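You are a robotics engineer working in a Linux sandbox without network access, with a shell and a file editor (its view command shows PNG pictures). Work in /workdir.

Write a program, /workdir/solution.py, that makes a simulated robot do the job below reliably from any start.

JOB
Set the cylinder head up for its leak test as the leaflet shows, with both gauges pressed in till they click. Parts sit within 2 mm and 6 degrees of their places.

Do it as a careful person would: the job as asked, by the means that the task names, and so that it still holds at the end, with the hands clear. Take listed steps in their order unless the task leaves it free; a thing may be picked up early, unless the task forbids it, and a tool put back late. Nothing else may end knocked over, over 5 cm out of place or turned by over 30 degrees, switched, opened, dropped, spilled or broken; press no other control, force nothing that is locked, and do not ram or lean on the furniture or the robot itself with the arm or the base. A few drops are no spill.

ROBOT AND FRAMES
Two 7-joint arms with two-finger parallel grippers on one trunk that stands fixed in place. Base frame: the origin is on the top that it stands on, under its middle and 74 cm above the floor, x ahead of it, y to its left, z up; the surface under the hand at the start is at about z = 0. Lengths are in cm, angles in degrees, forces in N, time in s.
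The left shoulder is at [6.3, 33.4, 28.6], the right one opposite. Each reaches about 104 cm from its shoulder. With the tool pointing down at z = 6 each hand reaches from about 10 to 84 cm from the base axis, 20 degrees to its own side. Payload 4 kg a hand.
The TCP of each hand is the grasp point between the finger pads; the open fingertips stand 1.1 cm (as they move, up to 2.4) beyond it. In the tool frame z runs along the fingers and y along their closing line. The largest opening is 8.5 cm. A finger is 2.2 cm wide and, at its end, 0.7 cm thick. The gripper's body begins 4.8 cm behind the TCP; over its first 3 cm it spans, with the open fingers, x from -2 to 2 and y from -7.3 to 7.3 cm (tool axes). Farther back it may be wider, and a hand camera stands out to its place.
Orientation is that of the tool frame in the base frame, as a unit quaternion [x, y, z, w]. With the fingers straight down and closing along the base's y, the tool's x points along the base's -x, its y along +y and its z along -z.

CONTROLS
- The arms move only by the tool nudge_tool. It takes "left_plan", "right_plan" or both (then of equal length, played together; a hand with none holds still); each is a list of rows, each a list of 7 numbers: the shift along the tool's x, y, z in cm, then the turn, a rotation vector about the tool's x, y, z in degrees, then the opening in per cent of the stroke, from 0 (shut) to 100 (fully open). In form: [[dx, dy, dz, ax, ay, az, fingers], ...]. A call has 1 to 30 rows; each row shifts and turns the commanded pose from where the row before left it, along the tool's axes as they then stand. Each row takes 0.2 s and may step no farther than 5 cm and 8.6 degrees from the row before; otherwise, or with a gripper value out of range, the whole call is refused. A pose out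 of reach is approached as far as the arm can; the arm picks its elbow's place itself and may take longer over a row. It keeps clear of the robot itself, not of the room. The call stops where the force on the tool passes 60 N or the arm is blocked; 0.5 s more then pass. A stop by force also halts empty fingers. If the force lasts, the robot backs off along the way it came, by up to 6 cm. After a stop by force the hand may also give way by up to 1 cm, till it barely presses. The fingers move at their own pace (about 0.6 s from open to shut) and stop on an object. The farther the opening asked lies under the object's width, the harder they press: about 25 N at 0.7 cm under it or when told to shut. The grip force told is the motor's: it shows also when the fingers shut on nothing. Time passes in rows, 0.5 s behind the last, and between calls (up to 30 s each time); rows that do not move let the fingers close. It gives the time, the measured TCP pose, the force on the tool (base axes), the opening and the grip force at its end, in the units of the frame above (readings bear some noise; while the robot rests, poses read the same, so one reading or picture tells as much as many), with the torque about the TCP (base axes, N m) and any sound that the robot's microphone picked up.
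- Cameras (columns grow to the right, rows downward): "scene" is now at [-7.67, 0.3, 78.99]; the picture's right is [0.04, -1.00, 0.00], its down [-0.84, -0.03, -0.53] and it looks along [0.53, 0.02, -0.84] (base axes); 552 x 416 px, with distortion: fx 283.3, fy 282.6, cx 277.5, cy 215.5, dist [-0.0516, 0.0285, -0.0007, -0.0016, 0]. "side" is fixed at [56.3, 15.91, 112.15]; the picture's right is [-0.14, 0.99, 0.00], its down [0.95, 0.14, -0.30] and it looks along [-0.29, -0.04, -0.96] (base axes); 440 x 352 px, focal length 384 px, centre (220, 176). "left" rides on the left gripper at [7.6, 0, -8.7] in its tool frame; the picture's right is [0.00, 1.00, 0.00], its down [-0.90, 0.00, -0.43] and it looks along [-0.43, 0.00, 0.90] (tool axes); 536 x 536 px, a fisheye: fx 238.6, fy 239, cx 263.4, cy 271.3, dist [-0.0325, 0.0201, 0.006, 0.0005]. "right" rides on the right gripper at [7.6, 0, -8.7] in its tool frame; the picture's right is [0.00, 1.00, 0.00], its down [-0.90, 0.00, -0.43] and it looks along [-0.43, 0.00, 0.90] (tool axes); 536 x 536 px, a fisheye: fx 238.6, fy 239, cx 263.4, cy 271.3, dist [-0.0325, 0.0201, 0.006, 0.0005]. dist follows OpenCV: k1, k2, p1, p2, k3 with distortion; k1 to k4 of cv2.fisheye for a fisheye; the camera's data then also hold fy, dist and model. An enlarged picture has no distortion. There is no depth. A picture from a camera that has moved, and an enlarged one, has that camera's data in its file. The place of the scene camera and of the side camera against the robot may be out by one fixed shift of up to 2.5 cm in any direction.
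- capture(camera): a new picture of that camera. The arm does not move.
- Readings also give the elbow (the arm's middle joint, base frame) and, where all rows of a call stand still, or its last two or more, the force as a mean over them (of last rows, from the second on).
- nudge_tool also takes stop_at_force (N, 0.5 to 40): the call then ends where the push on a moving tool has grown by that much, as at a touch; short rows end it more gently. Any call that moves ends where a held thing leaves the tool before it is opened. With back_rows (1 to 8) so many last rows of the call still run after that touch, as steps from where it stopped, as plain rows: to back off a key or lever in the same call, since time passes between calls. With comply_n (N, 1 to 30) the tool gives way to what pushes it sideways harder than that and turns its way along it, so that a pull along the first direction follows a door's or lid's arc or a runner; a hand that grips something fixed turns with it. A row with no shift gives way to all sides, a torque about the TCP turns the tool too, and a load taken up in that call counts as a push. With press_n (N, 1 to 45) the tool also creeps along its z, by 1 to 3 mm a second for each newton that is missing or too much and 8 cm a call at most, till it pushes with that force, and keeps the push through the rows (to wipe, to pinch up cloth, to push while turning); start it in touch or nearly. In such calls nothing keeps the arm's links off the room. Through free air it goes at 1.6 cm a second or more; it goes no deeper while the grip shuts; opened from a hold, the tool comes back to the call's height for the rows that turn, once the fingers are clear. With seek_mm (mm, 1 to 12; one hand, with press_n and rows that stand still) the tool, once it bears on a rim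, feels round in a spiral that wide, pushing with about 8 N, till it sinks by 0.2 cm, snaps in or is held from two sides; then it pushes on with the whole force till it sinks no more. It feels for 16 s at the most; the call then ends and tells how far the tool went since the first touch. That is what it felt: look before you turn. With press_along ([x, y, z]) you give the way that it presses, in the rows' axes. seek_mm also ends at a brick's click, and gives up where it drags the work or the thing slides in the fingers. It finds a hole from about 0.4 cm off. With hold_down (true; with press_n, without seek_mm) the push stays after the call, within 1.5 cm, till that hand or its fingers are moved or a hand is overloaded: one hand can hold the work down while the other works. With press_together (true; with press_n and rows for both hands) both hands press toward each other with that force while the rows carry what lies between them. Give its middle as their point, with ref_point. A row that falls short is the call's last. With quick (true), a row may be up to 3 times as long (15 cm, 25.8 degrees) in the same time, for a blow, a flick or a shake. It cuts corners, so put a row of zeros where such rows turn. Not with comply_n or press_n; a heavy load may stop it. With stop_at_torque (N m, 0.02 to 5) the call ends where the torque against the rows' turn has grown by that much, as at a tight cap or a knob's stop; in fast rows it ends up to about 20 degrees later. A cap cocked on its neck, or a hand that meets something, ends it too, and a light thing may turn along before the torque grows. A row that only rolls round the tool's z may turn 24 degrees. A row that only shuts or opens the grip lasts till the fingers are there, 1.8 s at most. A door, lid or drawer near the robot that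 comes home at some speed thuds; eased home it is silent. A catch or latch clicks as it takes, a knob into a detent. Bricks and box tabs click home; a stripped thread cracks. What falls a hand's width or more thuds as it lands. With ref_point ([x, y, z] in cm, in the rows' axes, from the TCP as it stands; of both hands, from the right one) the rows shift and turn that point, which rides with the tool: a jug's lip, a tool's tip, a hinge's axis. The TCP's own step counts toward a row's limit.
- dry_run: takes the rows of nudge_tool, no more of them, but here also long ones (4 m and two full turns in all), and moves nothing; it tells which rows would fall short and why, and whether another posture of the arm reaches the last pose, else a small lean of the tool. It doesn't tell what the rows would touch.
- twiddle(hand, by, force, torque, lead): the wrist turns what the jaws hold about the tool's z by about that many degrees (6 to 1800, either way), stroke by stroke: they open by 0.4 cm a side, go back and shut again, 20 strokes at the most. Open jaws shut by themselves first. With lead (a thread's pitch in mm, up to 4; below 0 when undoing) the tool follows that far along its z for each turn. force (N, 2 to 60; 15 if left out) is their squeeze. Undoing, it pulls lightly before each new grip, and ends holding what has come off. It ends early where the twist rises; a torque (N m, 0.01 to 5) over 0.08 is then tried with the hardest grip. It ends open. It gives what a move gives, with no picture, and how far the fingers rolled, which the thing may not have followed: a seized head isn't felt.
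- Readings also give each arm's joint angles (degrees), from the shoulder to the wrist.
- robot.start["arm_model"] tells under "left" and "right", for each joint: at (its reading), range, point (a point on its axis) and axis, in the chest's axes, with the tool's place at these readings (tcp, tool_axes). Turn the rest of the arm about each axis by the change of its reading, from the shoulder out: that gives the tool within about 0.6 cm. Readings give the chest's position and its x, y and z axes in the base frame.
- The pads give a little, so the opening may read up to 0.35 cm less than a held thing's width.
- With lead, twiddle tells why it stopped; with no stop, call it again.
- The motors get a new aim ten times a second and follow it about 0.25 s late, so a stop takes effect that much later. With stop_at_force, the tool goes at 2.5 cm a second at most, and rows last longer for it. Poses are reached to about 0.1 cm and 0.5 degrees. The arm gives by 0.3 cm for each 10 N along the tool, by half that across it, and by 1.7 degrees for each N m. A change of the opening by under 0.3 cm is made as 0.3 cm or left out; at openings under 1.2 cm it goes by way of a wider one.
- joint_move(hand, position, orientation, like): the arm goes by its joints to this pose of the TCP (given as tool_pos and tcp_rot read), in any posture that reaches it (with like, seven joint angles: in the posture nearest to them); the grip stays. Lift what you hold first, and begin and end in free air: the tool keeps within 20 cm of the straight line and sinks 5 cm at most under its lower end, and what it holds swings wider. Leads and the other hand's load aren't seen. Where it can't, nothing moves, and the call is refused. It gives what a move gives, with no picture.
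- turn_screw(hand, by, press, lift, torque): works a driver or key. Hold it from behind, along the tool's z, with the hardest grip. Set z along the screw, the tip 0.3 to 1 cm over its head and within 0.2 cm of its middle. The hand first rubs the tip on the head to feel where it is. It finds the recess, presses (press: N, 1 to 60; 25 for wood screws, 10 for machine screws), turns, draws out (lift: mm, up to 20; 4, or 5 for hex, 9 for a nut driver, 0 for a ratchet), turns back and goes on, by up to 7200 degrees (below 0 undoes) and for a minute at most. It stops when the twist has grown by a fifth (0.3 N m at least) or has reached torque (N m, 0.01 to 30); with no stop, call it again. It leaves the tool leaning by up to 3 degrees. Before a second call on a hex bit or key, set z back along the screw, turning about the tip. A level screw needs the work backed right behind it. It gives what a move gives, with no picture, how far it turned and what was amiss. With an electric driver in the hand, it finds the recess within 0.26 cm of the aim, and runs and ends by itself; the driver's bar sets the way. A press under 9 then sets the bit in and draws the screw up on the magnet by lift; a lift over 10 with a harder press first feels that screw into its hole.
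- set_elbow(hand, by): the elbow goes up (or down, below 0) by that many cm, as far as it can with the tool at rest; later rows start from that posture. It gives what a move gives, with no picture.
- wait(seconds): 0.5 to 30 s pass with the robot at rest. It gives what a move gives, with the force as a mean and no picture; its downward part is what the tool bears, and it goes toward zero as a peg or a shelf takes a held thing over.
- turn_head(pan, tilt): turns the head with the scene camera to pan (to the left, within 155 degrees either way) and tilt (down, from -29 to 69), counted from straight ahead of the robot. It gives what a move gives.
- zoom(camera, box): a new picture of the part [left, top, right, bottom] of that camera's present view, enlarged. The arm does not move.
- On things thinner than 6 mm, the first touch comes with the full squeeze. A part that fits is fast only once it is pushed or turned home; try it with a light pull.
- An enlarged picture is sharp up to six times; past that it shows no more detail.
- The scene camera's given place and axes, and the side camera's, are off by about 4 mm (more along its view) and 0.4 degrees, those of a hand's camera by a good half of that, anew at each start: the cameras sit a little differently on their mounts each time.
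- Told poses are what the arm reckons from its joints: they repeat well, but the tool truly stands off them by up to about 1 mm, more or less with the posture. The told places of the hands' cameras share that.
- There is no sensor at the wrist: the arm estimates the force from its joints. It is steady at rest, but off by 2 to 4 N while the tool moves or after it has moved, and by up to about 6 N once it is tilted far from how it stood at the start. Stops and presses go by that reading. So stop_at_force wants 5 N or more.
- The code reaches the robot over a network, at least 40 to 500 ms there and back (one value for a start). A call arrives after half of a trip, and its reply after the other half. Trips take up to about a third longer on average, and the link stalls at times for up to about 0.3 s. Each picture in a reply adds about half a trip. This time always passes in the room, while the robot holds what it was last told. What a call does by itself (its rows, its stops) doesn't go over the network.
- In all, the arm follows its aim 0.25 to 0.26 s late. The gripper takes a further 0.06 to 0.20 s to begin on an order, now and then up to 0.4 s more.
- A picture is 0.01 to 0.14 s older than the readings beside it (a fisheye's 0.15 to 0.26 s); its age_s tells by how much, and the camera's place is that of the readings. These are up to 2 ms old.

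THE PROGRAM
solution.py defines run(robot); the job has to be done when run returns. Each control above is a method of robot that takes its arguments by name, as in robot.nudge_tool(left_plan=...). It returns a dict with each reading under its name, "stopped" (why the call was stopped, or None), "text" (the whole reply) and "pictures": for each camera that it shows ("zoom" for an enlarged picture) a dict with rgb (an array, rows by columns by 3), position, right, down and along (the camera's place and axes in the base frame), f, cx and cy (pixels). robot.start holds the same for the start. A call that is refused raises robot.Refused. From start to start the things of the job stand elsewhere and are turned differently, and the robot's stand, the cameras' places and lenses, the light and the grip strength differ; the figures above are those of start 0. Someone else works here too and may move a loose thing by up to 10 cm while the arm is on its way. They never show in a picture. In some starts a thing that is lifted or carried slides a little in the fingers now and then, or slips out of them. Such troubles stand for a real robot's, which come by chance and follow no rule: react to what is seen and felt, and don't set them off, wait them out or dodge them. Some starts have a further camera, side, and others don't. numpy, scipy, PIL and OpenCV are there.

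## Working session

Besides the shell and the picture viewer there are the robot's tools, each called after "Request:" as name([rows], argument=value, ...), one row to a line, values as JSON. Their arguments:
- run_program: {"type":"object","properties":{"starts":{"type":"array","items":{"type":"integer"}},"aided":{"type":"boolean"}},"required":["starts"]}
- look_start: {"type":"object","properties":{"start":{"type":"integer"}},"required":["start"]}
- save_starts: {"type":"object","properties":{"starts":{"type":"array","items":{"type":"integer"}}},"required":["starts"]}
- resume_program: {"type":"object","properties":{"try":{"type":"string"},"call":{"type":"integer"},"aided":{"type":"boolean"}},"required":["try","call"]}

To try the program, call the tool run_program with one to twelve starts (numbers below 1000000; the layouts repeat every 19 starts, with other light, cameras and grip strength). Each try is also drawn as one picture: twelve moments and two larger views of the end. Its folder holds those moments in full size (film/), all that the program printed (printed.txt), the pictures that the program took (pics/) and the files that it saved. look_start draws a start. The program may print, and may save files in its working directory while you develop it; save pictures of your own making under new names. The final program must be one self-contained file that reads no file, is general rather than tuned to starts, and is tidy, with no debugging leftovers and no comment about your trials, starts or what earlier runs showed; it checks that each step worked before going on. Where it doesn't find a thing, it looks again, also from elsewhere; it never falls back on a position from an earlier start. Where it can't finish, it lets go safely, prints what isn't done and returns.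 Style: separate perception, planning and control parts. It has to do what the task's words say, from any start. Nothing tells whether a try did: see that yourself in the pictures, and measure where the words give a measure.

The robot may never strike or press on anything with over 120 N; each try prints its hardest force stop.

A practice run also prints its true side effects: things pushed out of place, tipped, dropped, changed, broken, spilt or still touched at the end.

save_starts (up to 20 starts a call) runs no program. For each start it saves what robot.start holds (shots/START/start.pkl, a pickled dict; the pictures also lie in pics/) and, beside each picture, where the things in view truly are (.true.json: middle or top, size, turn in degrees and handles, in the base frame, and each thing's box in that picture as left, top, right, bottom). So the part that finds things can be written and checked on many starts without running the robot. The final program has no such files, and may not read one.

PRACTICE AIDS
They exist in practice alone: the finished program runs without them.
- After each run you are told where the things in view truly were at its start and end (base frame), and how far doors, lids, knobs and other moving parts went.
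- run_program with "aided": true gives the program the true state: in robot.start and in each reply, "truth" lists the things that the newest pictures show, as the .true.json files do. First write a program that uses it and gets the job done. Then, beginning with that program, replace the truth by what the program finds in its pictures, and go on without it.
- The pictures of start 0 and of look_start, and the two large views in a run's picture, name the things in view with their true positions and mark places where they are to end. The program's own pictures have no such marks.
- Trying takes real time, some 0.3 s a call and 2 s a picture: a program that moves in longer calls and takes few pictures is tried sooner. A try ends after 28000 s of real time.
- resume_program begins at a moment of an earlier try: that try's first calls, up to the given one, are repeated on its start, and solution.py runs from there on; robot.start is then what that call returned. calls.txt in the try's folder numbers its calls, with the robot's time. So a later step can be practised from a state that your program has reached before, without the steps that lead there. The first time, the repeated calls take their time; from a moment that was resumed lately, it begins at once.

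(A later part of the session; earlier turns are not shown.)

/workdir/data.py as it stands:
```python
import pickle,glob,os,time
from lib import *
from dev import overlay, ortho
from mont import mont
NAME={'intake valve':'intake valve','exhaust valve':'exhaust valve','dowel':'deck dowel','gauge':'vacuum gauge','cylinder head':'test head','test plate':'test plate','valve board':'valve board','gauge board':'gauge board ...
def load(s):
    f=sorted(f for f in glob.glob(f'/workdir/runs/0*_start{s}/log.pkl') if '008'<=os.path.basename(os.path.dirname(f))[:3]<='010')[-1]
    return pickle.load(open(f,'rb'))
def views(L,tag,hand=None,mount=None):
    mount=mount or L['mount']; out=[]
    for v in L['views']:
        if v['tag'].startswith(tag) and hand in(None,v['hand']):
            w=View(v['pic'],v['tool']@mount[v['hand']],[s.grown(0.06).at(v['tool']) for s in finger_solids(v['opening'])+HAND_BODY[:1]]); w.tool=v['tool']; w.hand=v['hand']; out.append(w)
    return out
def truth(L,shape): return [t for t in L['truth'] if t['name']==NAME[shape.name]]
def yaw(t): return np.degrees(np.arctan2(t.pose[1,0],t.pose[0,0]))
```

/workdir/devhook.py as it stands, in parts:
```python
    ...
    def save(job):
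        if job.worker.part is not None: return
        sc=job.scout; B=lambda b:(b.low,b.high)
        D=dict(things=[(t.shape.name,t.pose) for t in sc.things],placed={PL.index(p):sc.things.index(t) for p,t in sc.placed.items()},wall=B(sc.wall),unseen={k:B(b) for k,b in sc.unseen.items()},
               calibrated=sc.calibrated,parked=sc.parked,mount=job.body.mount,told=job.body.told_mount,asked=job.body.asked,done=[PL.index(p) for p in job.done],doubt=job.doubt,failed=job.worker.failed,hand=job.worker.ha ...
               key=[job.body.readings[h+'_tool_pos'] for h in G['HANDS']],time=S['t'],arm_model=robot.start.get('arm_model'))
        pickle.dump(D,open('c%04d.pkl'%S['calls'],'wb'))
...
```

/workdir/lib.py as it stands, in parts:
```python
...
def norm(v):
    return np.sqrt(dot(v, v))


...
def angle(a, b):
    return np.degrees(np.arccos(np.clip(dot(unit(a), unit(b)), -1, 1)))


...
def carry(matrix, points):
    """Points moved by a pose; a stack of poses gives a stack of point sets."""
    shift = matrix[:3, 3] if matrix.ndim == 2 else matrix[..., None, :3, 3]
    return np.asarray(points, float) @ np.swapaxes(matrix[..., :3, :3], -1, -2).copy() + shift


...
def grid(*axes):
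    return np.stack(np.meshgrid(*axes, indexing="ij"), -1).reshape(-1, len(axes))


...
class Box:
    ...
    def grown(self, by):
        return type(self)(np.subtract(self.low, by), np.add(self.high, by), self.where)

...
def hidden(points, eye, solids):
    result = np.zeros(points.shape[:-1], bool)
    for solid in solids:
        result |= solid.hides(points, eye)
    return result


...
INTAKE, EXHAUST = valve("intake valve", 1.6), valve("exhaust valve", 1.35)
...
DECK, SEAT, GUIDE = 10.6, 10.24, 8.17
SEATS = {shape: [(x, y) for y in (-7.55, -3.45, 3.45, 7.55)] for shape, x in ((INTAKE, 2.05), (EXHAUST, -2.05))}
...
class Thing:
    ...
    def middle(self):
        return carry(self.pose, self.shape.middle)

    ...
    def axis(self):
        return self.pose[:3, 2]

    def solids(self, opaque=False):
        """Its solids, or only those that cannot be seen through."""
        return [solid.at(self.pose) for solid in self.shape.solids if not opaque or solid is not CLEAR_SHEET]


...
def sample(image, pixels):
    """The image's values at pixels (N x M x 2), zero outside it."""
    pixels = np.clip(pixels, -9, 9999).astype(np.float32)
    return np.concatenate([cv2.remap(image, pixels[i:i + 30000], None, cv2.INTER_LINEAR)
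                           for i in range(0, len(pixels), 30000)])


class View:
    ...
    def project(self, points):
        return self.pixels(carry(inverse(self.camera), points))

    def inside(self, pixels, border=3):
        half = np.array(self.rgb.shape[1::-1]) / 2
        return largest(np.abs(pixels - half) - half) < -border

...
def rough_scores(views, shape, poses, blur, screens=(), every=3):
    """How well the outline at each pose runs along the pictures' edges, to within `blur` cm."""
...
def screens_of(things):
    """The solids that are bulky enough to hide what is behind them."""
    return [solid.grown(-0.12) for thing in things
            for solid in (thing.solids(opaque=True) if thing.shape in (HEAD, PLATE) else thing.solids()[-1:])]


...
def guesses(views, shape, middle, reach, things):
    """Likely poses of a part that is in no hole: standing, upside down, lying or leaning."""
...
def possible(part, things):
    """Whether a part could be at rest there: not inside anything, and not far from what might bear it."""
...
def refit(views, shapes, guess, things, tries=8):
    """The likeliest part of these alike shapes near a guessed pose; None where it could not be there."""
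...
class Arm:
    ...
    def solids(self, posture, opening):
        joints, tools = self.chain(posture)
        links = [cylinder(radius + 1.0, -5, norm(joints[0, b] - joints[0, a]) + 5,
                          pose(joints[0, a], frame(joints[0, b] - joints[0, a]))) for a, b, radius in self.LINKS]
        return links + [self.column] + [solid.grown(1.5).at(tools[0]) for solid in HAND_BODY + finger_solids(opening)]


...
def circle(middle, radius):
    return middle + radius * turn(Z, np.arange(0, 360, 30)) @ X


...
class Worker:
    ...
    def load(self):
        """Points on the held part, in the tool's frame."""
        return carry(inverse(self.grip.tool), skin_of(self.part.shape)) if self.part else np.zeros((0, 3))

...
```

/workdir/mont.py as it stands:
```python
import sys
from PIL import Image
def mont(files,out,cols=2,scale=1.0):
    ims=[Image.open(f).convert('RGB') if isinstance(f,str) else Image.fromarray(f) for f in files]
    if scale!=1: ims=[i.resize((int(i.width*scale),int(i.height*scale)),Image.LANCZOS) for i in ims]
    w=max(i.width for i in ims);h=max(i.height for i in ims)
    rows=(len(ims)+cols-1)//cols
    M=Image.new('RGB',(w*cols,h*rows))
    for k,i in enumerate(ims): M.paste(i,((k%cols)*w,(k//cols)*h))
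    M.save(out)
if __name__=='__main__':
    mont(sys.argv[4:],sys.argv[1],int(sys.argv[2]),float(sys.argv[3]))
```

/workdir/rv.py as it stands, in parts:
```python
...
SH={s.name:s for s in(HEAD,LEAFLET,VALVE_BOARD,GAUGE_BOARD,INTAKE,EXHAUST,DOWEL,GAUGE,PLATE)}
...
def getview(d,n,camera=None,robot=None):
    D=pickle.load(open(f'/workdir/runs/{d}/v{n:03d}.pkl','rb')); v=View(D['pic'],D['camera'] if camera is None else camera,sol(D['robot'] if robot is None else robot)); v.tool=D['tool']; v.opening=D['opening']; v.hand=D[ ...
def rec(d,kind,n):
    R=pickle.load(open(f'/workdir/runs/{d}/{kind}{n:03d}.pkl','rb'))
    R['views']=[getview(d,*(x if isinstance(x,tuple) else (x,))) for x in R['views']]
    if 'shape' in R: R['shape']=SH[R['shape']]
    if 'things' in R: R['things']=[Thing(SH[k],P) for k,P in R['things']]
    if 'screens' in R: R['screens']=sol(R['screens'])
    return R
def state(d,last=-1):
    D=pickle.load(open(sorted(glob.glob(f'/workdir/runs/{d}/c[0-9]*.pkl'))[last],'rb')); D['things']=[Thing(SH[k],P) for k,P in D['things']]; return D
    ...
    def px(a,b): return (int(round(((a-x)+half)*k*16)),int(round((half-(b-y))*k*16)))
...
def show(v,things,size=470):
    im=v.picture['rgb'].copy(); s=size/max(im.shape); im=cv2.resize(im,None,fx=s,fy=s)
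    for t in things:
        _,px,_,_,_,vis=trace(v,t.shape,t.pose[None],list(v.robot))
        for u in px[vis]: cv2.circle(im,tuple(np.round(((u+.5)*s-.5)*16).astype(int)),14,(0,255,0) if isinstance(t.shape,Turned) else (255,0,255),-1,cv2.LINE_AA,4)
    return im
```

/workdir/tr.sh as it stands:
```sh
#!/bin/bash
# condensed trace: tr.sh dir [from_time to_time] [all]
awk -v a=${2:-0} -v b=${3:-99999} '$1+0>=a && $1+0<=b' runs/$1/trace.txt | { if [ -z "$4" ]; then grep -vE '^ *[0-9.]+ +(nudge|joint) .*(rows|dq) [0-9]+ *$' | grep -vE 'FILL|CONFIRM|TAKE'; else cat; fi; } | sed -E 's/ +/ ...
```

Request:
run_program(starts=[0,1,2,3], aided=true)

```text
start 0: the program ran to its end; ended at 3836 s after 1723 calls; force stops 0; side effects: none; picture: runs/017_start0/film.png
truly, at the start (base frame, cm): intake valve middle [26.7, 40.7, 0.9], turned -180.0 degrees; intake valve middle [37.0, 36.6, 4.8], turned -90.0 degrees; intake valve middle [25.3, 32.0, 0.9], turned -135.0 degrees; intake valve middle [35.4, 21.7, 2.5], turned -110.0 degrees; exhaust valve middle [37.0, 41.8, 4.8], turned -90.0 degrees; exhaust valve middle [31.0, 36.6, 4.8], turned -90.0 degrees; exhaust valve middle [42.5, 33.4, 0.8], turned 175.0 degrees; exhaust valve middle [31.0, 26.2, 4.8], turned -90.0 degrees; deck dowel middle [29.1, -22.8, 1.7], turned -45.0 degrees; deck dowel middle [35.1, -11.7, 1.3], turned 124.0 degrees; test plate middle [47.0, -23.4, 3.6], turned -168.0 degrees; vacuum gauge middle [29.4, -29.4, 2.7], turned -87.0 degrees; vacuum gauge middle [25.2, -41.3, 2.3], turned -4.0 degrees; valve board middle [34.0, 34.0, 1.7], turned -90.0 degrees; test head middle [32.5, 5.0, 5.3], turned -90.0 degrees; leak test leaflet middle [60.3, 10.2, 13.3],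 turned -92.0 degrees
truly, at the end (base frame, cm): intake valve middle [34.6, 8.5, 6.0], turned -69.0 degrees; intake valve middle [34.6, -2.6, 6.0], turned -156.0 degrees; intake valve middle [34.5, 12.6, 6.0], turned 14.0 degrees; intake valve middle [34.6, 1.5, 6.0], turned 113.0 degrees; exhaust valve middle [37.0, 41.8, 4.8], turned -90.0 degrees; exhaust valve middle [31.0, 36.6, 4.8], turned -90.0 degrees; exhaust valve middle [30.4, -2.6, 6.0], turned 92.0 degrees; exhaust valve middle [31.0, 26.2, 4.8], turned -90.0 degrees; deck dowel middle [29.1, -22.8, 1.7], turned -45.0 degrees; deck dowel middle [35.1, -11.7, 1.3], turned 124.0 degrees; test plate middle [47.0, -23.4, 3.6], turned -168.0 degrees; vacuum gauge middle [29.4, -29.4, 2.7], turned -87.0 degrees; vacuum gauge middle [25.2, -41.3, 2.3], turned -4.0 degrees
Setback: the intake valve is not where it was
Setback: no exhaust valve can be gripped
Setback: no exhaust valve can be gripped
Setback: no exhaust valve can be gripped
Setback: no exhaust valve can be gripped
Setback: no exhaust valve can be gripped
Setback: no exhaust valve can be gripped
Setback: no exhaust valve can be gripped
Setback: no exhaust valve can be gripped
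Setback: no exhaust valve can be gripped
Setback: no exhaust valve can be gripped
Setback: no exhaust valve can be gripped
Setback: no exhaust valve can be gripped
Setback: no exhaust valve can be gripped
Setback: no exhaust valve can be gripped
Not done: exhaust valve, exhaust valve, exhaust valve, dowel, dowel, test plate, gauge, gauge

start 1: the program ran to its end; ended at 1867 s after 997 calls; force stops 0; side effects: none; picture: runs/017_start1/film.png
truly, at the start (base frame, cm): intake valve middle [23.0, 52.4, 4.8], turned -87.0 degrees; intake valve middle [29.2, 47.5, 4.8], turned -87.0 degrees; intake valve middle [23.5, 42.0, 4.8], turned -87.0 degrees; intake valve middle [33.9, 36.9, 2.6], turned 174.0 degrees; exhaust valve middle [28.9, 52.7, 4.8], turned -87.0 degrees; exhaust valve middle [23.2, 47.2, 4.8], turned -87.0 degrees; exhaust valve middle [29.5, 42.3, 4.8], turned -87.0 degrees; exhaust valve middle [18.1, 35.0, 4.4], turned 55.0 degrees; deck dowel middle [24.9, -1.6, 1.3], turned 161.0 degrees; deck dowel middle [28.0, -15.4, 1.7], turned -81.0 degrees; test plate middle [42.8, -29.1, 3.7], turned -82.0 degrees; vacuum gauge middle [29.0, -21.8, 2.7], turned -81.0 degrees; vacuum gauge middle [30.2, -29.2, 2.7], turned -81.0 degrees; test head middle [27.5, 15.0, 5.3], turned -90.0 degrees; leak test leaflet middle [56.3, 21.5, 13.3], turned -92.0 degrees; gauge board middle [35.8, -19.8, 0.7], turned -81.0 degrees
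truly, at the end (base frame, cm): intake valve middle [29.5, 18.4, 6.0], turned -177.0 degrees; intake valve middle [29.6, 11.5, 6.0], turned -159.0 degrees; intake valve middle [29.6, 7.4, 6.0], turned -160.0 degrees; intake valve middle [29.6, 22.5, 6.0], turned -107.0 degrees; exhaust valve middle [25.4, 18.5, 6.0], turned -129.0 degrees; exhaust valve middle [25.4, 11.5, 6.0], turned -129.0 degrees; exhaust valve middle [25.5, 7.5, 6.0], turned -153.0 degrees; exhaust valve middle [25.4, 22.5, 6.0], turned 138.0 degrees; deck dowel middle [27.3, -5.0, 0.6], turned -67.0 degrees; deck dowel middle [31.5, 3.6, 10.9], turned -66.0 degrees; test plate middle [42.8, -29.1, 3.7], turned -82.0 degrees; vacuum gauge middle [29.0, -21.8, 2.7], turned -81.0 degrees; vacuum gauge middle [30.2, -29.2, 2.7], turned -81.0 degrees
Setback: the right arm was stopped: stopped (right hand): the held thing left the tool; the commanded pose is now the measured one
Setback: the dowel slipped out
Setback: no dowel can be gripped
Setback: no dowel can be gripped
Setback: no dowel can be gripped
Setback: no dowel can be gripped
Setback: no dowel can be gripped
Setback: no dowel can be gripped
Setback: no dowel can be gripped
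Setback: no dowel can be gripped
Setback: no dowel can be gripped
Setback: no dowel can be gripped
Setback: no dowel can be gripped
Setback: no dowel can be gripped
Not done: dowel, test plate, gauge, gauge

start 2: the program ran to its end; ended at 1196 s after 611 calls; force stops 0; side effects: none; picture: runs/017_start2/film.png
truly, at the start (base frame, cm): intake valve middle [22.9, 49.6, 3.4], turned 6.0 degrees; intake valve middle [30.6, 39.5, 4.8], turned -103.0 degrees; intake valve middle [23.6, 35.8, 4.8], turned -103.0 degrees; intake valve middle [28.2, 29.4, 4.8], turned -103.0 degrees; exhaust valve middle [31.2, 50.6, 0.8], turned -143.0 degrees; exhaust valve middle [24.8, 40.9, 4.8], turned -103.0 degrees; exhaust valve middle [29.4, 34.5, 4.8], turned -103.0 degrees; exhaust valve middle [22.4, 30.8, 4.8], turned -103.0 degrees; deck dowel middle [19.6, -36.4, 1.3], turned 30.0 degrees; deck dowel middle [43.2, -17.6, 1.3], turned -166.0 degrees; test plate middle [35.1, -19.7, 3.7], turned -89.0 degrees; vacuum gauge middle [24.1, -20.8, 2.7], turned -89.0 degrees; vacuum gauge middle [24.2, -28.3, 2.7], turned -89.0 degrees; test head middle [27.5, 10.0, 5.3], turned -90.0 degrees; gauge board middle [31.1, -19.7, 0.7], turned -89.0 degrees; leak test leaflet middle [56.5, 20.2, 13.3], turned -89.0 degrees
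truly, at the end (base frame, cm): intake valve middle [29.6, 17.6, 6.0], turned -121.0 degrees; intake valve middle [29.5, 2.4, 6.0], turned -170.0 degrees; intake valve middle [29.6, 6.6, 6.0], turned -154.0 degrees; intake valve middle [29.5, 13.4, 6.0], turned -129.0 degrees; exhaust valve middle [25.4, 17.6, 6.0], turned -7.0 degrees; exhaust valve middle [25.4, 2.4, 6.0], turned -139.0 degrees; exhaust valve middle [25.5, 6.6, 6.0], turned -157.0 degrees; exhaust valve middle [25.4, 13.4, 6.0], turned -149.0 degrees; deck dowel middle [23.5, 21.4, 10.9], turned -141.0 degrees; deck dowel middle [31.5, -1.4, 10.9], turned -146.0 degrees; test plate middle [27.4, 10.0, 12.9], turned -90.0 degrees; vacuum gauge middle [27.5, 3.8, 14.1], turned -60.0 degrees; vacuum gauge middle [27.4, 16.2, 14.1], turned 33.0 degrees
The head is set up for its leak test.

start 3: the program ran to its end; ended at 1046 s after 614 calls; force stops 0; side effects: none; picture: runs/017_start3/film.png
truly, at the start (base frame, cm): intake valve middle [21.6, 44.7, 4.4], turned 168.0 degrees; intake valve middle [16.8, 25.9, 0.9], turned -4.0 degrees; intake valve middle [21.0, 31.4, 4.8], turned -90.0 degrees; intake valve middle [27.0, 26.2, 4.8], turned -90.0 degrees; exhaust valve middle [27.0, 41.8, 4.8], turned -90.0 degrees; exhaust valve middle [21.0, 36.6, 4.8], turned -90.0 degrees; exhaust valve middle [27.0, 31.4, 4.8], turned -90.0 degrees; exhaust valve middle [21.0, 26.2, 4.8], turned -90.0 degrees; deck dowel middle [19.7, -18.6, 1.7], turned -97.0 degrees; deck dowel middle [19.1, -23.1, 1.7], turned -97.0 degrees; test plate middle [29.8, -37.2, 3.7], turned 71.0 degrees; vacuum gauge middle [18.3, -29.5, 2.7], turned -97.0 degrees; vacuum gauge middle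 [17.4, -37.0, 2.7], turned -97.0 degrees; leak test leaflet middle [50.6, 9.6, 13.3], turned -85.0 degrees; test head middle [22.5, 5.0, 5.3], turned -90.0 degrees; valve board middle [24.0, 34.0, 1.7], turned -90.0 degrees
truly, at the end (base frame, cm): intake valve middle [24.5, 8.4, 6.0], turned 112.0 degrees; intake valve middle [24.6, 12.5, 6.0], turned -161.0 degrees; intake valve middle [24.5, -2.6, 6.0], turned 179.0 degrees; intake valve middle [24.6, 1.5, 6.0], turned -118.0 degrees; exhaust valve middle [20.4, -2.6, 6.0], turned -155.0 degrees; exhaust valve middle [20.5, 1.5, 6.0], turned -142.0 degrees; exhaust valve middle [20.5, 8.5, 6.0], turned -139.0 degrees; exhaust valve middle [20.5, 12.6, 6.0], turned -95.0 degrees; deck dowel middle [18.5, 16.4, 10.9], turned 169.0 degrees; deck dowel middle [26.5, -6.4, 10.9], turned -141.0 degrees; test plate middle [22.5, 5.0, 12.9], turned 90.0 degrees; vacuum gauge middle [22.5, 11.2, 14.1], turned -127.0 degrees; vacuum gauge middle [22.5, -1.2, 14.1], turned -88.0 degrees
The head is set up for its leak test.
```

```bash
cd /workdir; sort -k2 -n -r tmp/mem.txt | head -2; W=210 ./tr.sh 017_start0 200 1250 | grep -vE 'in_hand|INSERT|in_place' | head -70
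```

```text
17:03:56 1607 432 382 333 261 19 16
16:49:55 1597 450 430 311 246 19 15
 204.0 fixture board 0.81 [33.99 33.91 3.41] t10
 204.0 found v 12l 13l 14l 15l 16l [4, 4] ['e 0.88 [31. 36.5 4.8] 0', 'e 0.83 [31.1 26.1 4.8] 1', 'i 0.80 [37. 36.6 4.8] 0', 'e 0.83 [37. 41.7 4.8] 1', 'e 0.86 [42.5 33.3 0.8] 83', 'i 0.85 [35.4 21.7 2.7] 58', 
 204.0 SURVEY left [21.99 25.91 0.] 15 | call 99 real 220
 267.2 found v 17l 18l 19l 20l 21l [1, -1] ['e 0.65 [31. 26.2 4.8] 0'] t59
 267.2 SURVEY left [21.99 43.91 0.] 15 | call 132 real 312
 331.5 found v 22l 23l 24l 25l 26l [1, -2] [] t68
 331.5 SURVEY left [44.99 45.91 0.] 15 | call 166 real 415
 397.9 found v 27l 28l 29l 30l 31l [1, -2] ['e 0.67 [37. 41.7 4.8] 0', 'e 0.66 [42.5 32.6 1.8] 88'] t87
 397.9 SURVEY left [44.99 23.91 0.] 15 | call 201 real 534
 463.4 found v 32l 33l 34l 35l 36l [1, -3] ['e 0.66 [40.1 12. 1.8] 85'] t85
 463.4 picks intake [36.98 36.54 4.81] 0 16 w3.2 pitch -0 op 4.8 cost 1.3 z[0. 0. -1.] lift [0. 0. 6.] t6.1
 501.4 spot v 37l intake 0.70 [37.02 36.59 4.81] d [0.04 0.05 0.] 0.0
 547.4 picks intake [35.46 21.73 2.61] 58 2 w3.2 pitch -75 op 3.8 cost 6.1 z[-0.36 -0.11 -0.93] lift [1.46 0.44 7.85] t2.8
 559.3 spot v 46l intake 0.85 [35.47 21.74 2.6] d [0.01 0.02 -0.] 0.0
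 615.0 picks intake [26.62 40.62 0.96] 81 0 t1.6
 615.0 picks intake [26.62 40.62 0.96] 81 6 w0.4 pitch 90 op 2.0 cost 3.8 z[-0.13 0.15 -0.98] lift [0. 0. 6.] t14.1
 638.2 spot v 55l intake 0.75 [26.66 40.63 0.96] d [0.04 0.02 -0.] 0.5
 648.6 PUT_DOWN | call 319 real 756
 662.5 SURVEY left [51.99 42.91 0.] 13 | call 324 real 765
 690.3 found v 57l 58l 59l 60l 61l [1, -4] [] t63
 690.3 picks intake [51.86 42.88 0.96] 81 18 w3.2 pitch -60 op 4.8 cost 2.6 z[0. -0.36 -0.93] lift [0. 0. 4.] t12.1
 731.7 spot v 62l intake 0.90 [51.91 42.92 0.96] d [0.04 0.04 0.] 0.9
 784.5 SURVEY left [33.99 33.91 0.] 24 | call 378 real 898
 822.3 fixture board 0.84 [34.04 33.92 3.41] t4
 822.3 found v 71l 72l 73l 74l 75l [1, -4] ['e 0.63 [31.1 36.6 4.8] 1', 'e 0.62 [37.1 41.8 4.8] 1'] t58
 822.3 SURVEY left [32.55 5. 10.59] 16 | call 413 real 987
 887.6 found v 76l 77l 78l 79l 80l [1, -5] [] t58
 887.6 SURVEY left [21.99 25.91 0.] 15 | call 448 real 1071
 951.0 found v 81l 82l 83l 84l 85l [1, -5] ['e 0.66 [31. 26.1 4.8] 0', 'i 0.63 [34.3 19.1 1.3] 74'] t62
 951.0 picks intake [34.35 19.11 1.28] 74 0 t1.9
 951.0 picks intake [34.35 19.11 1.28] 74 8 w0.4 pitch 90 op 2.0 cost 6.0 z[0.28 0.04 -0.96] lift [0. 0. 14.] t13.6
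 996.1 spot v 86l intake 0.00 [34.35 19.11 1.28] d [0. 0. 0.] 0.0
 996.1 !! TROUBLE the intake is not where it was
 996.1 SURVEY left [34.04 33.92 0.] 24 | call 488 real 1188
1033.9 fixture board 0.84 [34.05 33.93 3.41] t4
1033.9 found v 87l 88l 89l 90l 91l [1, -6] ['e 0.62 [31.1 36.5 4.8] 1'] t65
1033.9 SURVEY left [34.05 33.93 0.] 24 | call 523 real 1289
1098.3 fixture board 0.84 [34.05 33.93 3.41] t3
1098.3 found v 92l 93l 94l 95l 96l [1, -7] ['e 0.63 [37. 41.7 4.8] 0', 'e 0.62 [31.1 36.5 4.8] 1'] t83
1098.3 SURVEY left [32.55 5. 10.59] 16 | call 557 real 1411
1162.4 found v 97l 98l 99l 100l 101l [1, -9] [] t63
1162.4 SURVEY left [22.05 25.93 0.] 15 | call 591 real 1501
1230.5 found v 102l 103l 104l 105l 106l [1, -9] ['e 0.66 [31. 26.2 4.8] 1'] t99
1230.5 SURVEY left [22.05 43.93 0.] 15 | call 629 real 1639
```

```bash
cd /workdir; grep -n TROUBLE runs/017_start1/trace.txt | head -3; t=$(grep -m1 TROUBLE runs/017_start1/trace.txt | awk '{print int($1)}'); W=230 ./tr.sh 017_start1 $((t-22)) $((t+150)) all | grep -vE ' joint .*dq [0-9]+ *$' | head -50
```

```text
313:1002.5 !! TROUBLE the right arm was stopped: stopped (right hand): the held thing left the tool; the commanded pose is now the measured one
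315:1002.5 !! TROUBLE the dowel slipped out
337:1131.3 !! TROUBLE no dowel can be gripped
 984.9 nudge r [24.88 -1.55 10.87] F [-1. 1. -1.] op 2.76 rows 1 
 986.2 spot v 115r dowel 0.90 [24.91 -1.62 1.3] d [0.02 -0.07 -0.] 0.0
 991.3 nudge r [24.94 -1.64 3.94] F [-1. 1. -1.] op 2.76 rows 16 
 992.6 nudge r [24.95 -1.62 3.96] F [-1. 1. -1.] op 1.16 rows 1 
 996.5 nudge r [24.95 -1.61 12.] F [-0. 2. -0.] op 1.16 rows 8 
 999.0 in_hand v 116r 0.86 tip [24.85 -1.74 8.1] d [-0.11 -0.1 0.05] turn 1.4 lean 1.3 | reg t0.3
 999.0 INSERT dowel | call 513 real 781
1002.5 joint r [26.71 2.19 22.] F [-1. 2. 0.] op 0.0 dq 16 stopped (right hand): the held thing left the tool; the commanded pose is now the measured one thud 
1002.5 !! TROUBLE the right arm was stopped: stopped (right hand): the held thing left the tool; the commanded pose is now the measured one
1002.5 FILL dowel | call 514 real 784
1002.5 !! TROUBLE the dowel slipped out
1002.5 FILL dowel | call 514 real 784
1002.5 SURVEY right [27.45 14.95 10.58] 16 | call 514 real 784
1038.9 found v 117r 118r 119r 120r 121r [1] [] t26
1038.9 SURVEY right [35.82 -19.88 0.] 24 | call 546 real 835
1093.5 fixture gauge board 0.92 [35.74 -19.82 1.4] t4
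1093.5 found v 122r 123r 124r 125r 126r [1] ['d 0.77 [27.3 -5. 0.6] 90'] t17
1093.5 picks dowel [27.26 -5.01 0.58] 90 0 t2.8
1093.5 picks dowel [27.26 -5.01 0.58] 90 0 t6.9
1131.3 picks dowel [27.26 -5.01 0.58] 90 0 t3.3
1131.3 picks dowel [27.26 -5.01 0.58] 90 0 t3.7
1131.3 !! TROUBLE no dowel can be gripped
1131.3 FILL dowel | call 583 real 910
1131.3 SURVEY right [27.26 -5.01 0.] 16 | call 583 real 910
```

```bash
cd /workdir; cat tmp/t12.py; cat tmp/t11.py; ls runs/017_start1/o1[2-3]* runs/017_start1/v12* | head -20
```

```text
import sys; sys.path.insert(0,'/workdir'); sys.path.insert(0,'/workdir/tmp')
from t10 import *
np.set_printoptions(precision=2,suppress=True)
s=int(sys.argv[1]); C=np.array(list(map(float,sys.argv[2:4])))
job=world(s); sc=job.scout
part=min(sc.things,key=lambda t:norm(t.middle[:2]-C)); hand=hand_for(part.shape)
for t in sc.loose(part.shape):
    if t is not part: sc.things.remove(t)
for h in HANDS: sc.park(h)
for hand in (hand,other(hand)):
  sc.make_room(hand,part.middle); sp=sc.space(hand,[part])
  print(hand,part.shape.name,part.middle,part.axis, 'board gap',clearance(carry(part.pose,skin_of(part.shape,.2)),sp.solids[1:]).min())
  H=holds(sp,part,grips_of(part.shape),[]); print(len(H))
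  place=[p for p in PLACES if p.shape is part.shape][0]
  over=solids_of(t for t in sc.things if t is not part and t.shape not in HOLES)
  for cost,g,tool,op in H[:int(sys.argv[4]) if len(sys.argv)>4 else 5]:
    z=g.tool[:3,2]
    print('%.2f'%cost,'w',g.width,'pitch %.0f'%np.degrees(np.arctan2(-z[0],-z[2])),tool[:3,2].round(2),tool[:3,0].round(1),op,'post',len(sp.best_postures([tool])[1]),'in',way_in(sp,tool,op) is not None,'out',way_out(sp,part,tool,g.width,over),'puts',len(plan_insertions(sp,place,sc.home(place),g)),len(job.worker.set_downs(sp,part,g)))
  if os.environ.get('WHY'):
    names=['table','mast','wall']+[t.shape.name for t in sc.things if t is not part for _ in t.solids()]+['arm']*40
    rows=[]
    for g in grips_of(part.shape):
        T=levelled(part.shape,part.pose)@spins(part.shape)@g.tool; T=T[(T[:,2,2]<-.35)&(np.abs(T[:,2,1])<.6)&sp.arm.reaches(T)]
        if len(T):
            G=sp.gaps(T,hand_points(g.width+.6),1); i=G.argmax(); rows.append((G[i],g,T[i]))
    for G,g,T in sorted(rows,key=lambda r:-r[0])[:6]:
        P=carry(T,hand_points(g.width+.6)); d=[clearance(P,[s]) for s in sp.solids]; o=np.argsort([x.min() for x in d])[:2]; z=g.tool[:3,2]
        print('   %.2f'%G,g.width,'pitch %.0f'%np.degrees(np.arctan2(-z[0],-z[2])),T[:3,2],[(names[j],round(d[j].min(),2),hand_points(g.width+.6)[d[j].argmin()].round(1).tolist()) for j in o])
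import sys; sys.path.insert(0,'/workdir')
from data import *
SH={s.name:s for s in(HEAD,LEAFLET,VALVE_BOARD,GAUGE_BOARD,INTAKE,EXHAUST,DOWEL,GAUGE,PLATE)}
COL={HEAD:(150,150,150),LEAFLET:(220,220,160),VALVE_BOARD:(200,120,120),GAUGE_BOARD:(200,120,120),INTAKE:(0,90,255),EXHAUST:(0,0,0),DOWEL:(255,90,0),GAUGE:(90,0,140),PLATE:(0,160,160)}
ims=[]
for s in map(int,sys.argv[1:]):
    W=pickle.load(open(f'tmp/world{s}.pkl','rb')); things=[Thing(SH[n],P) for n,P in W['things']]
    k=7; im=np.full((52*k,108*k,3),255,np.uint8); y0=things[0].pose[1,3]+52
    S=[(sol,COL[t.shape]) for t in things for sol in t.solids()]+[(Arm(W['start'],h).column,(180,180,180)) for h in HANDS]
    for sol,c in S:
        p=sol.skin(.3); px=np.c_[(y0-p[:,1])*k,(54-p[:,0])*k]
        cv2.polylines(im,[cv2.convexHull((px*16).astype(np.int32))],True,c,1,cv2.LINE_AA,4)
    for t in things[2:]:
        if t.shape in SEATS and angle(t.axis,Z)>3: cv2.putText(im,'%.0f'%angle(t.axis,Z),(int((y0-t.middle[1])*k),int((54-t.middle[0])*k)),0,.4,(255,0,0))
    cv2.putText(im,str(s),(5,20),0,.7,(255,0,0),2); cv2.rectangle(im,(0,0),(108*k-1,52*k-1),(0,0,0)); ims.append(im)
mont(ims,'tmp/a.png',2,1)
runs/017_start1/v120.pkl
runs/017_start1/v121.pkl
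runs/017_start1/v122.pkl
runs/017_start1/v123.pkl
runs/017_start1/v124.pkl
runs/017_start1/v125.pkl
runs/017_start1/v126.pkl
runs/017_start1/v127.pkl
runs/017_start1/v128.pkl
runs/017_start1/v129.pklls: cannot access 'runs/017_start1/o1[2-3]*': No such file or directory
```

```bash
cd /workdir; cat > tmp/t14.py <<'EOF'
from rv import *
from mont import mont
ims=[]
St=state('017_start1'); 
for n in (127,128):
    v=getview('017_start1',n); ims.append(show(v,St['things'],480))
for n in (17,19):
    v=getview('017_start0',n); ims.append(show(v,[],480))
mont(ims,'tmp/a.png',2,1)
EOF
OMP_NUM_THREADS=1 python3 tmp/t14.py
```

```text
(no output)
```

View /workdir/tmp/a.png

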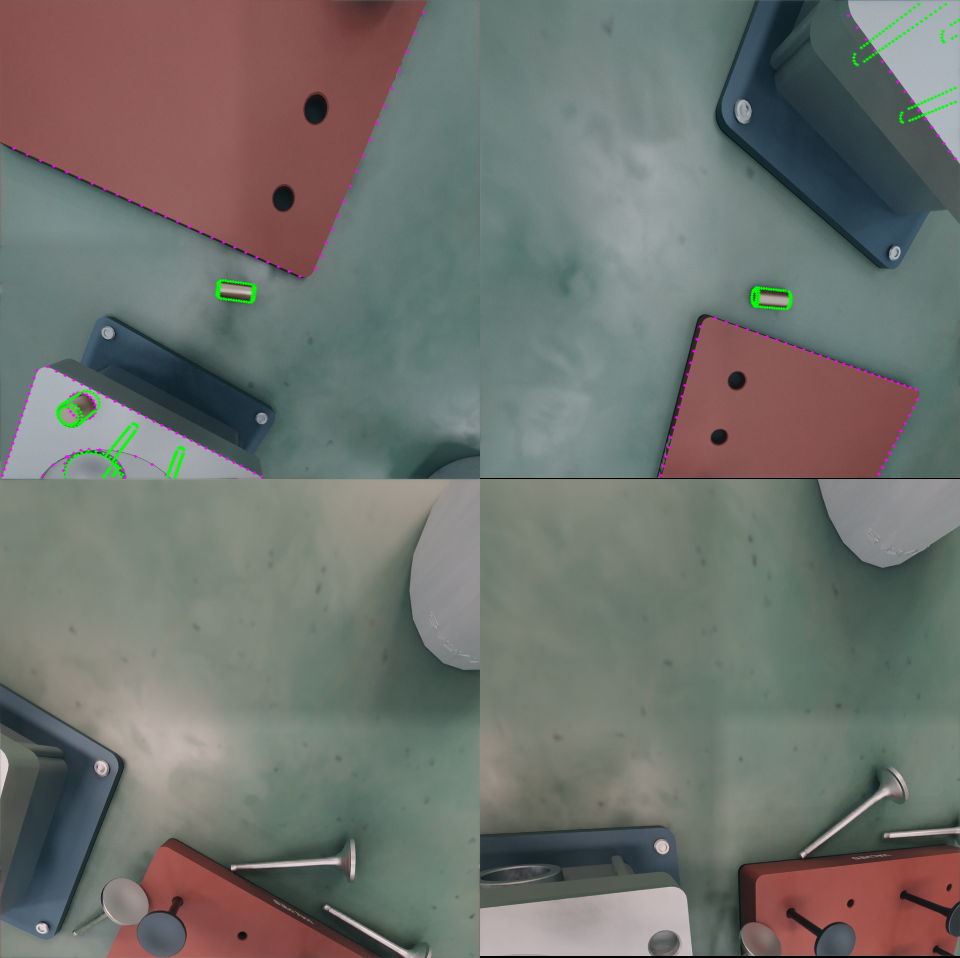

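```bash
cd /workdir; cat > tmp/t16.py <<'EOF'
from rv import *
import lib,sys
d=sys.argv[1]; C=np.array(list(map(float,sys.argv[3:6]))); shape=SH[sys.argv[6]]
R=rec(d,'f',int(sys.argv[2])); views,things=R['views'],R['things']
print([(t.shape.name[0],t.middle.round(1).tolist()) for t in things])
cl=lib.climb
def climb2(views,shape,seeds,blur,freedom,screens=(),keep=60):
    m=carry(seeds,shape.middle[None])[:,0]; near=norm(m-C)<1
    sc=rough_scores(views,shape,seeds,blur,(),5); order=np.argsort(-sc); rank=np.flatnonzero(near[order])
    r=cl(views,shape,seeds,blur,freedom,screens,keep)
    print('seeds',len(seeds),'near',near.sum(),'rank',rank[:1],sc[order][rank[:1]],'top',sc.max(),'out',[carry(p,shape.middle).round(1).tolist() for p in r][:8])
    return r
lib.climb=climb2
G=lib.guesses(views,shape,R['middle'],R['reach'],things)
for g in G:
    if norm(carry(g,shape.middle)-C)<2.5:
        for tries in (2,12):
            p=refit(views,(INTAKE,EXHAUST) if shape in SEATS else (shape,),g,things,tries); print(carry(g,shape.middle),g[:3,2],'->',p.shape.name,'%.2f'%p.score,p.middle,p.axis,possible(p,things))
EOF
OMP_NUM_THREADS=1 python3 tmp/t16.py 017_start0 17 25.3 32 0.9 "intake valve"
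```

```text
[('c', [32.5, 5.0, 10.6]), ('v', [34.0, 33.9, 3.4]), ('g', [36.6, -27.5, 1.4]), ('l', [59.8, 10.1, 0.0]), ('e', [31.0, 36.5, 4.8]), ('e', [31.0, 26.2, 4.8]), ('i', [37.0, 36.6, 4.8]), ('e', [37.0, 41.7, 4.8]), ('e', [42.5, 33.3, 0.8]), ('i', [35.4, 21.7, 2.7]), ('i', [26.6, 40.6, 1.0]), ('e', [25.2, 32.0, 0.8])]
seeds 1367 near 0 rank [] [] top 0.05770195829965913 out [[26.2, 16.5, 7.0], [24.6, 13.6, 3.7], [24.2, 14.0, 4.8], [27.1, 37.0, 3.7], [26.0, 14.0, 6.8], [24.9, 16.6, 4.0]]
seeds 1367 near 0 rank [] [] top 0.1095612200795092 out [[27.0, 18.3, 5.6], [25.4, 17.3, 5.7], [26.6, 17.4, 5.6]]
seeds 13140 near 120 rank [199] [0.13] top 0.23322755638132278 out [[33.7, 17.6, 2.5], [25.8, 13.2, 2.4], [34.5, 18.8, 0.9], [24.9, 11.8, 0.9], [6.8, 28.2, 1.0], [10.4, 32.1, 0.8], [25.8, 30.3, 0.8]]
seeds 15192 near 6 rank [1081] [0.09] top 0.23432089123161964 out [[28.1, 39.3, 2.0], [28.0, 40.5, 2.0], [27.9, 40.6, 1.0], [25.9, 13.0, 1.7], [25.8, 15.4, 2.4], [25.4, 15.7, 3.4], [8.6, 37.2, 0.8], [26.1, 16.1, 2.7]]
[25.82 30.29  0.83] [ 0.77 -0.63  0.13] -> intake valve -0.00 [25.86 30.43  0.83] [ 0.75 -0.65  0.11] False
[25.82 30.29  0.83] [ 0.77 -0.63  0.13] -> intake valve -0.00 [25.86 30.43  0.83] [ 0.75 -0.65  0.11] False
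```

```bash
cd /workdir; cat tmp/t10.py
```

```text
import sys; sys.path.insert(0,'/workdir')
from data import *
SH={s.name:s for s in(HEAD,LEAFLET,VALVE_BOARD,GAUGE_BOARD,INTAKE,EXHAUST,DOWEL,GAUGE,PLATE)}
def desc(p):
    z=p.grip.tool[:3,2]; pitch=np.degrees(np.arctan2(-z[0],-z[2]))
    return '%s%.0f:%s%.0f/%.1f'%(p.part.shape.name[0],angle(p.part.axis,Z),'p' if p.grip.width<.5 else 's' if p.grip.width<.6 else '',pitch,p.cost)
class Fake:
    Refused=KeyError
    def __init__(s,start): s.start=start
def world(s):
    W=pickle.load(open(f'tmp/world{s}.pkl','rb')); st=pickle.load(open(f'shots/{s}/start.pkl','rb')) if os.path.exists(f'shots/{s}/start.pkl') else W['start']
    job=Job(Fake(st)); sc=job.scout; sc.things=[Thing(SH[n],P) for n,P in W['things']]; sc.unseen={}
    for t in sc.loose(): t.pose=settled(t,sc.things).pose
    sc.wall=Box((sc.things[0].pose[0,3]+39,-200,-50),(150,200,200))
    def swing(hand,space,tool,posture):
        if space.path(job.body.arms[hand].exact(posture,tool)) is None: return False
        R=job.body.readings; R[hand+'_joint angles']=posture; R[hand+'_tool_pos']=tool[:3,3]; R[hand+'_tcp_rot']=Rotation.from_matrix(tool[:3,:3]).as_quat(); return True
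    job.body.swing=swing; job.body.rest=lambda h:0; job.body.set_opening=lambda h,w:job.body.readings.update({h+'_opening':w})
    return job
if __name__=='__main__':
  for s in map(int,sys.argv[1:]):
    job=world(s); sc=job.scout; out=[]; t0=time.time()
    for h in HANDS: sc.park(h)
    for place in PLACES:
        for k in range(5):
            if not sc.loose(place.shape): out.append('MISSING'); break
            try: hand,picks,direct=job.choose(place)
            except Trouble: out.append('FAIL%s'%sc.loose(place.shape)[0].middle.round(1)); break
            p=picks[0]; out.append(('' if hand==hand_for(place.shape) else 'OTHER')+('' if direct else 'aside ')+desc(p)+('' if sc.parked.get(other(hand)) else '(blind)'))
            if direct: p.part.pose=sc.home(place); sc.placed[place]=p.part; sc.park(hand); break
            p.part.pose=job.worker.set_downs(sc.space(hand,[p.part]),p.part,p.grip)[0].home
    print(s,*out,'t%.0f'%(time.time()-t0),flush=True)
```

```bash
cd /workdir; cat > tmp/t17.py <<'EOF'
from rv import *
import sys
def feats(vs,t,things):
    scr=screens_of([x for x in things if x is not t])
    out=[]
    for pts in (np.linspace((0,0,3.6 if t.axis[2]>.99 else 1),(0,0,7),12), circle(8.8*Z,.8), np.linspace((0,0,7.2),(0,0,8.2),4)):
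        vals=[]
        for v in vs:
            P=carry(t.pose,pts); eye=v.camera[:3,3]; px=v.project(P)
            ok=v.inside(px)&~hidden(P,eye,scr+v.robot+[t.solids()[-1].grown(-.1)])
            g=sample(v.rgb,px[None])[0].mean(1)/np.median(v.rgb[::8,::8].mean(2)); vals+=list(g[ok])
        out.append(np.percentile(vals,60) if len(vals)>3 else np.nan)
    return out
rows=[]
for s in range(19):
    try: L=load(s)
    except Exception as e: print(s,'no log'); continue
    W=pickle.load(open(f'tmp/world{s}.pkl','rb')); things=[Thing(SH[n],P) for n,P in W['things']]
    tags=sorted({v['tag'] for v in L['views']})
    if s==0: print(tags)
    vs=[v for v in views(L,'survey','left')][:5]
    for t in things:
        if t.shape in SEATS: rows.append((t.shape is INTAKE,s,angle(t.axis,Z),*feats(vs,t,things)))
R=np.array(rows)
for k in (1,0):
    for nm,m in (('stand',R[:,2]<5),('other',R[:,2]>=5)):
        Q=R[(R[:,0]==k)&m]; print('intake' if k else 'exhaust',nm,len(Q),*[np.nanpercentile(Q[:,c],[0,5,50,95,100]) for c in (3,4,5)])
EOF
OMP_NUM_THREADS=1 python3 tmp/t17.py
```

```text
['gauge board', 'head', 'over', 'overmid', 'valve board']
intake stand 55 [nan nan nan nan nan] [nan nan nan nan nan] [nan nan nan nan nan]
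intake other 20 [nan nan nan nan nan] [nan nan nan nan nan] [nan nan nan nan nan]
exhaust stand 49 [nan nan nan nan nan] [nan nan nan nan nan] [nan nan nan nan nan]
exhaust other 26 [nan nan nan nan nan] [nan nan nan nan nan] [nan nan nan nan nan]
numpy/lib/_nanfunctions_impl.py:1406: RuntimeWarning: All-NaN slice encountered
  return _nanquantile_unchecked(
```

```bash
cd /workdir; sed -i "s/views(L,'survey','left')/views(L,'valve board','left')/" tmp/t17.py; OMP_NUM_THREADS=1 python3 tmp/t17.py 2>&1 | tail -5
```

```text
['gauge board', 'head', 'over', 'overmid', 'valve board']
intake stand 55 [0.41 0.44 0.5  0.67 0.77] [1.31 1.41 1.82 2.09 2.15] [nan nan nan nan nan]
intake other 20 [0.7  0.72 1.11 1.56 1.59] [0.53 0.54 0.65 1.02 1.21] [0.58 0.65 1.2  1.43 1.44]
exhaust stand 49 [0.2  0.2  0.26 0.65 0.83] [0.54 0.6  0.79 0.97 1.02] [nan nan nan nan nan]
exhaust other 26 [0.22 0.26 0.47 0.68 0.77] [0.23 0.24 0.41 0.86 1.  ] [0.19 0.23 0.46 0.66 0.72]
```

```bash
cd /workdir; cat > tmp/t17.py <<'EOF'
from rv import *
import sys
def feats(vs,t,things,white):
    scr=screens_of([x for x in things if x is not t]); stem=np.linspace((0,0,.6),(0,0,8.2),16); face=circle(8.8*Z,.8)
    out=[]
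    for pts in (stem,face,np.vstack([stem,face])):
        vals=[]
        for v in vs:
            P=carry(t.pose,pts); eye=v.camera[:3,3]; px=v.project(P)
            ok=v.inside(px)&~hidden(P,eye,scr+v.robot+[t.solids()[-1].grown(-.03)])
            g=sample(v.rgb,px[None])[0].mean(1)/white; vals+=list(g[ok])
        out.append(np.percentile(vals,75) if len(vals)>3 else np.nan)
    return out
rows=[]
for s in range(19):
    L=load(s)
    W=pickle.load(open(f'tmp/world{s}.pkl','rb')); things=[Thing(SH[n],P) for n,P in W['things']]
    vs=views(L,'valve board','left')[:5]; hv=views(L,'head','left')
    P=carry(things[0].pose,grid([-5.8,5.8],np.arange(-10,11,2.),[DECK]))
    ws=[np.median(v.rgb.mean(2)[tuple(v.project(P)[v.inside(v.project(P))].astype(int).T[::-1])]) for v in hv]; white=np.median(ws)
    print(s,np.round(ws),np.round([np.median(v.rgb) for v in vs]))
    for t in things:
        if t.shape in SEATS: rows.append((t.shape is INTAKE,s,angle(t.axis,Z),*feats(vs,t,things,white)))
R=np.array(rows); np.save('tmp/R.npy',R)
for k in (1,0):
    for nm,m in (('stand',R[:,2]<5),('other',R[:,2]>=5)):
        Q=R[(R[:,0]==k)&m]; print('intake' if k else 'exhaust',nm,len(Q),*[np.nanpercentile(Q[:,c],[0,5,50,95,100]) for c in (3,4,5)])
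EOF
OMP_NUM_THREADS=1 python3 tmp/t17.py 2>&1 | tail -25
```

```text
0 [204. 197. 187. 178.] [110. 108. 112. 104. 112.]
1 [223. 200. 196. 202.] [110. 110. 112. 116. 110.]
2 [204. 233. 223. 211.] [132. 128. 117. 126. 132.]
3 [218. 205. 196. 203.] [124. 112. 112. 113. 120.]
4 [223. 226. 209. 244.] [114. 115. 116. 118. 122.]
5 [202. 230. 216. 206.] [133. 126. 132. 132. 137.]
6 [198. 204. 210. 211.] [108. 114. 107. 112. 113.]
7 [217. 191. 195. 206.] [116. 114. 119. 114. 116.]
8 [217. 229. 197. 199.] [116. 111. 122. 114. 118.]
9 [213. 224. 213. 233.] [130. 129. 122. 137. 131.]
10 [154. 153. 154. 154.] [80. 81. 83. 76. 85.]
11 [232. 233. 210. 232.] [123. 112. 117. 125. 124.]
12 [175. 178. 168. 172.] [106. 100. 103. 100. 103.]
13 [216. 219. 202. 205.] [116. 116. 121. 124. 125.]
14 [188. 222. 178. 200.] [108. 104. 110. 108. 116.]
15 [190. 213. 181. 184.] [109. 105. 115. 115. 116.]
16 [203. 214. 200. 199.] [115. 113. 120. 114. 125.]
17 [225. 216. 226. 239.] [126. 124. 125. 131. 130.]
18 [227. 252. 239. 241.] [116. 121. 129. 124. 132.]
intake stand 55 [0.21 0.24 0.29 0.41 0.56] [0.8  0.92 1.06 1.15 1.19] [0.72 0.81 1.04 1.13 1.17]
intake other 20 [0.48 0.5  0.72 0.91 0.94] [0.3  0.31 0.38 0.59 0.62] [0.36 0.5  0.68 0.89 0.92]
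exhaust stand 49 [0.12 0.13 0.17 0.38 0.49] [0.34 0.39 0.48 0.61 0.65] [0.31 0.36 0.45 0.58 0.61]
exhaust other 26 [0.15 0.16 0.3  0.47 0.53] [0.14 0.15 0.28 0.56 0.64] [0.15 0.17 0.3  0.5  0.54]
```

```bash
cd /workdir; cat > tmp/t17.py <<'EOF'
from rv import *
import sys
def feats(vs,t,things,white):
    scr=screens_of([x for x in things if x is not t]); stem=np.linspace((0,0,.6),(0,0,8.2),16); face=circle(8.8*Z,.8)
    out=[]
    for pts in (stem,face):
        vals=[]
        for v in vs:
            P=carry(t.pose,pts); eye=v.camera[:3,3]; px=v.project(P)
            ok=v.inside(px)&~hidden(P,eye,scr+v.robot+[t.solids()[-1].grown(-.03)])
            g=sample(v.rgb,px[None])[0]/white; vals+=list(g[ok])
        out.append(np.array(vals).reshape(-1,3))
    return out
rows=[]
for s in range(19):
    L=load(s)
    W=pickle.load(open(f'tmp/world{s}.pkl','rb')); things=[Thing(SH[n],P) for n,P in W['things']]
    vs=views(L,'valve board','left')[:5]; hv=views(L,'head','left')
    P=carry(things[0].pose,grid([-5.8,5.8],np.arange(-10,11,2.),[DECK]))
    white=np.median(np.vstack([v.rgb[tuple(v.project(P)[v.inside(v.project(P))].astype(int).T[::-1])] for v in hv]),0)
    table=np.median([np.median(v.rgb[::8,::8],(0,1)) for v in vs],0)
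    for t in things:
        if t.shape in SEATS: rows.append((t.shape is INTAKE,s,angle(t.axis,Z),t.middle,*feats(vs,t,things,white),table/white))
pickle.dump(rows,open('tmp/R.pkl','wb'))
EOF
OMP_NUM_THREADS=1 python3 tmp/t17.py; cat > tmp/t18.py <<'EOF'
import pickle,numpy as np
np.set_printoptions(precision=2,suppress=True,linewidth=200)
rows=pickle.load(open('tmp/R.pkl','rb'))
def F(r):
    a=np.vstack(r[4:6]); l=a.mean(1); top=a[l>=np.percentile(l,50)]
    return np.percentile(l,75),np.percentile(l,90),np.median((top[:,2]-top[:,0])/top.mean(1)),np.median((a[:,2]-a[:,0])/a.mean(1)),np.percentile(l,90)/r[6].mean()
for k in (1,0):
    for st in (1,0):
        Q=np.array([F(r) for r in rows if r[0]==k and (r[2]<5)==st]); print(k,st,*[np.percentile(Q[:,c],[0,5,50,95,100]) for c in range(5)])
print(np.array([r[6] for r in rows[::16]]))
EOF
python3 tmp/t18.py
```

```text
1 1 [0.73 0.81 1.04 1.12 1.15] [0.98 1.02 1.11 1.21 1.24] [-0.06 -0.02 -0.    0.01  0.03] [-0.02 -0.02 -0.    0.02  0.05] [1.74 1.8  1.98 2.2  2.23]
1 0 [0.37 0.5  0.67 0.9  0.91] [0.56 0.58 0.78 1.   1.03] [-0.02 -0.01  0.03  0.06  0.14] [-0.03 -0.01  0.01  0.17  0.18] [1.01 1.01 1.4  1.78 1.82]
0 1 [0.31 0.36 0.45 0.58 0.61] [0.42 0.44 0.52 0.66 0.69] [0.07 0.12 0.21 0.31 0.34] [0.09 0.13 0.2  0.31 0.36] [0.71 0.78 0.95 1.14 1.22]
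0 0 [0.14 0.17 0.29 0.49 0.54] [0.17 0.21 0.4  0.56 0.63] [0.04 0.06 0.32 0.45 0.52] [0.18 0.22 0.34 0.53 0.56] [0.29 0.37 0.68 1.05 1.12]
[[0.56 0.63 0.57]
 [0.58 0.62 0.57]
 [0.49 0.54 0.5 ]
 [0.5  0.56 0.53]
 [0.51 0.57 0.55]
 [0.51 0.57 0.51]
 [0.58 0.62 0.59]
 [0.5  0.59 0.55]
 [0.55 0.59 0.55]
 [0.45 0.54 0.52]]
```

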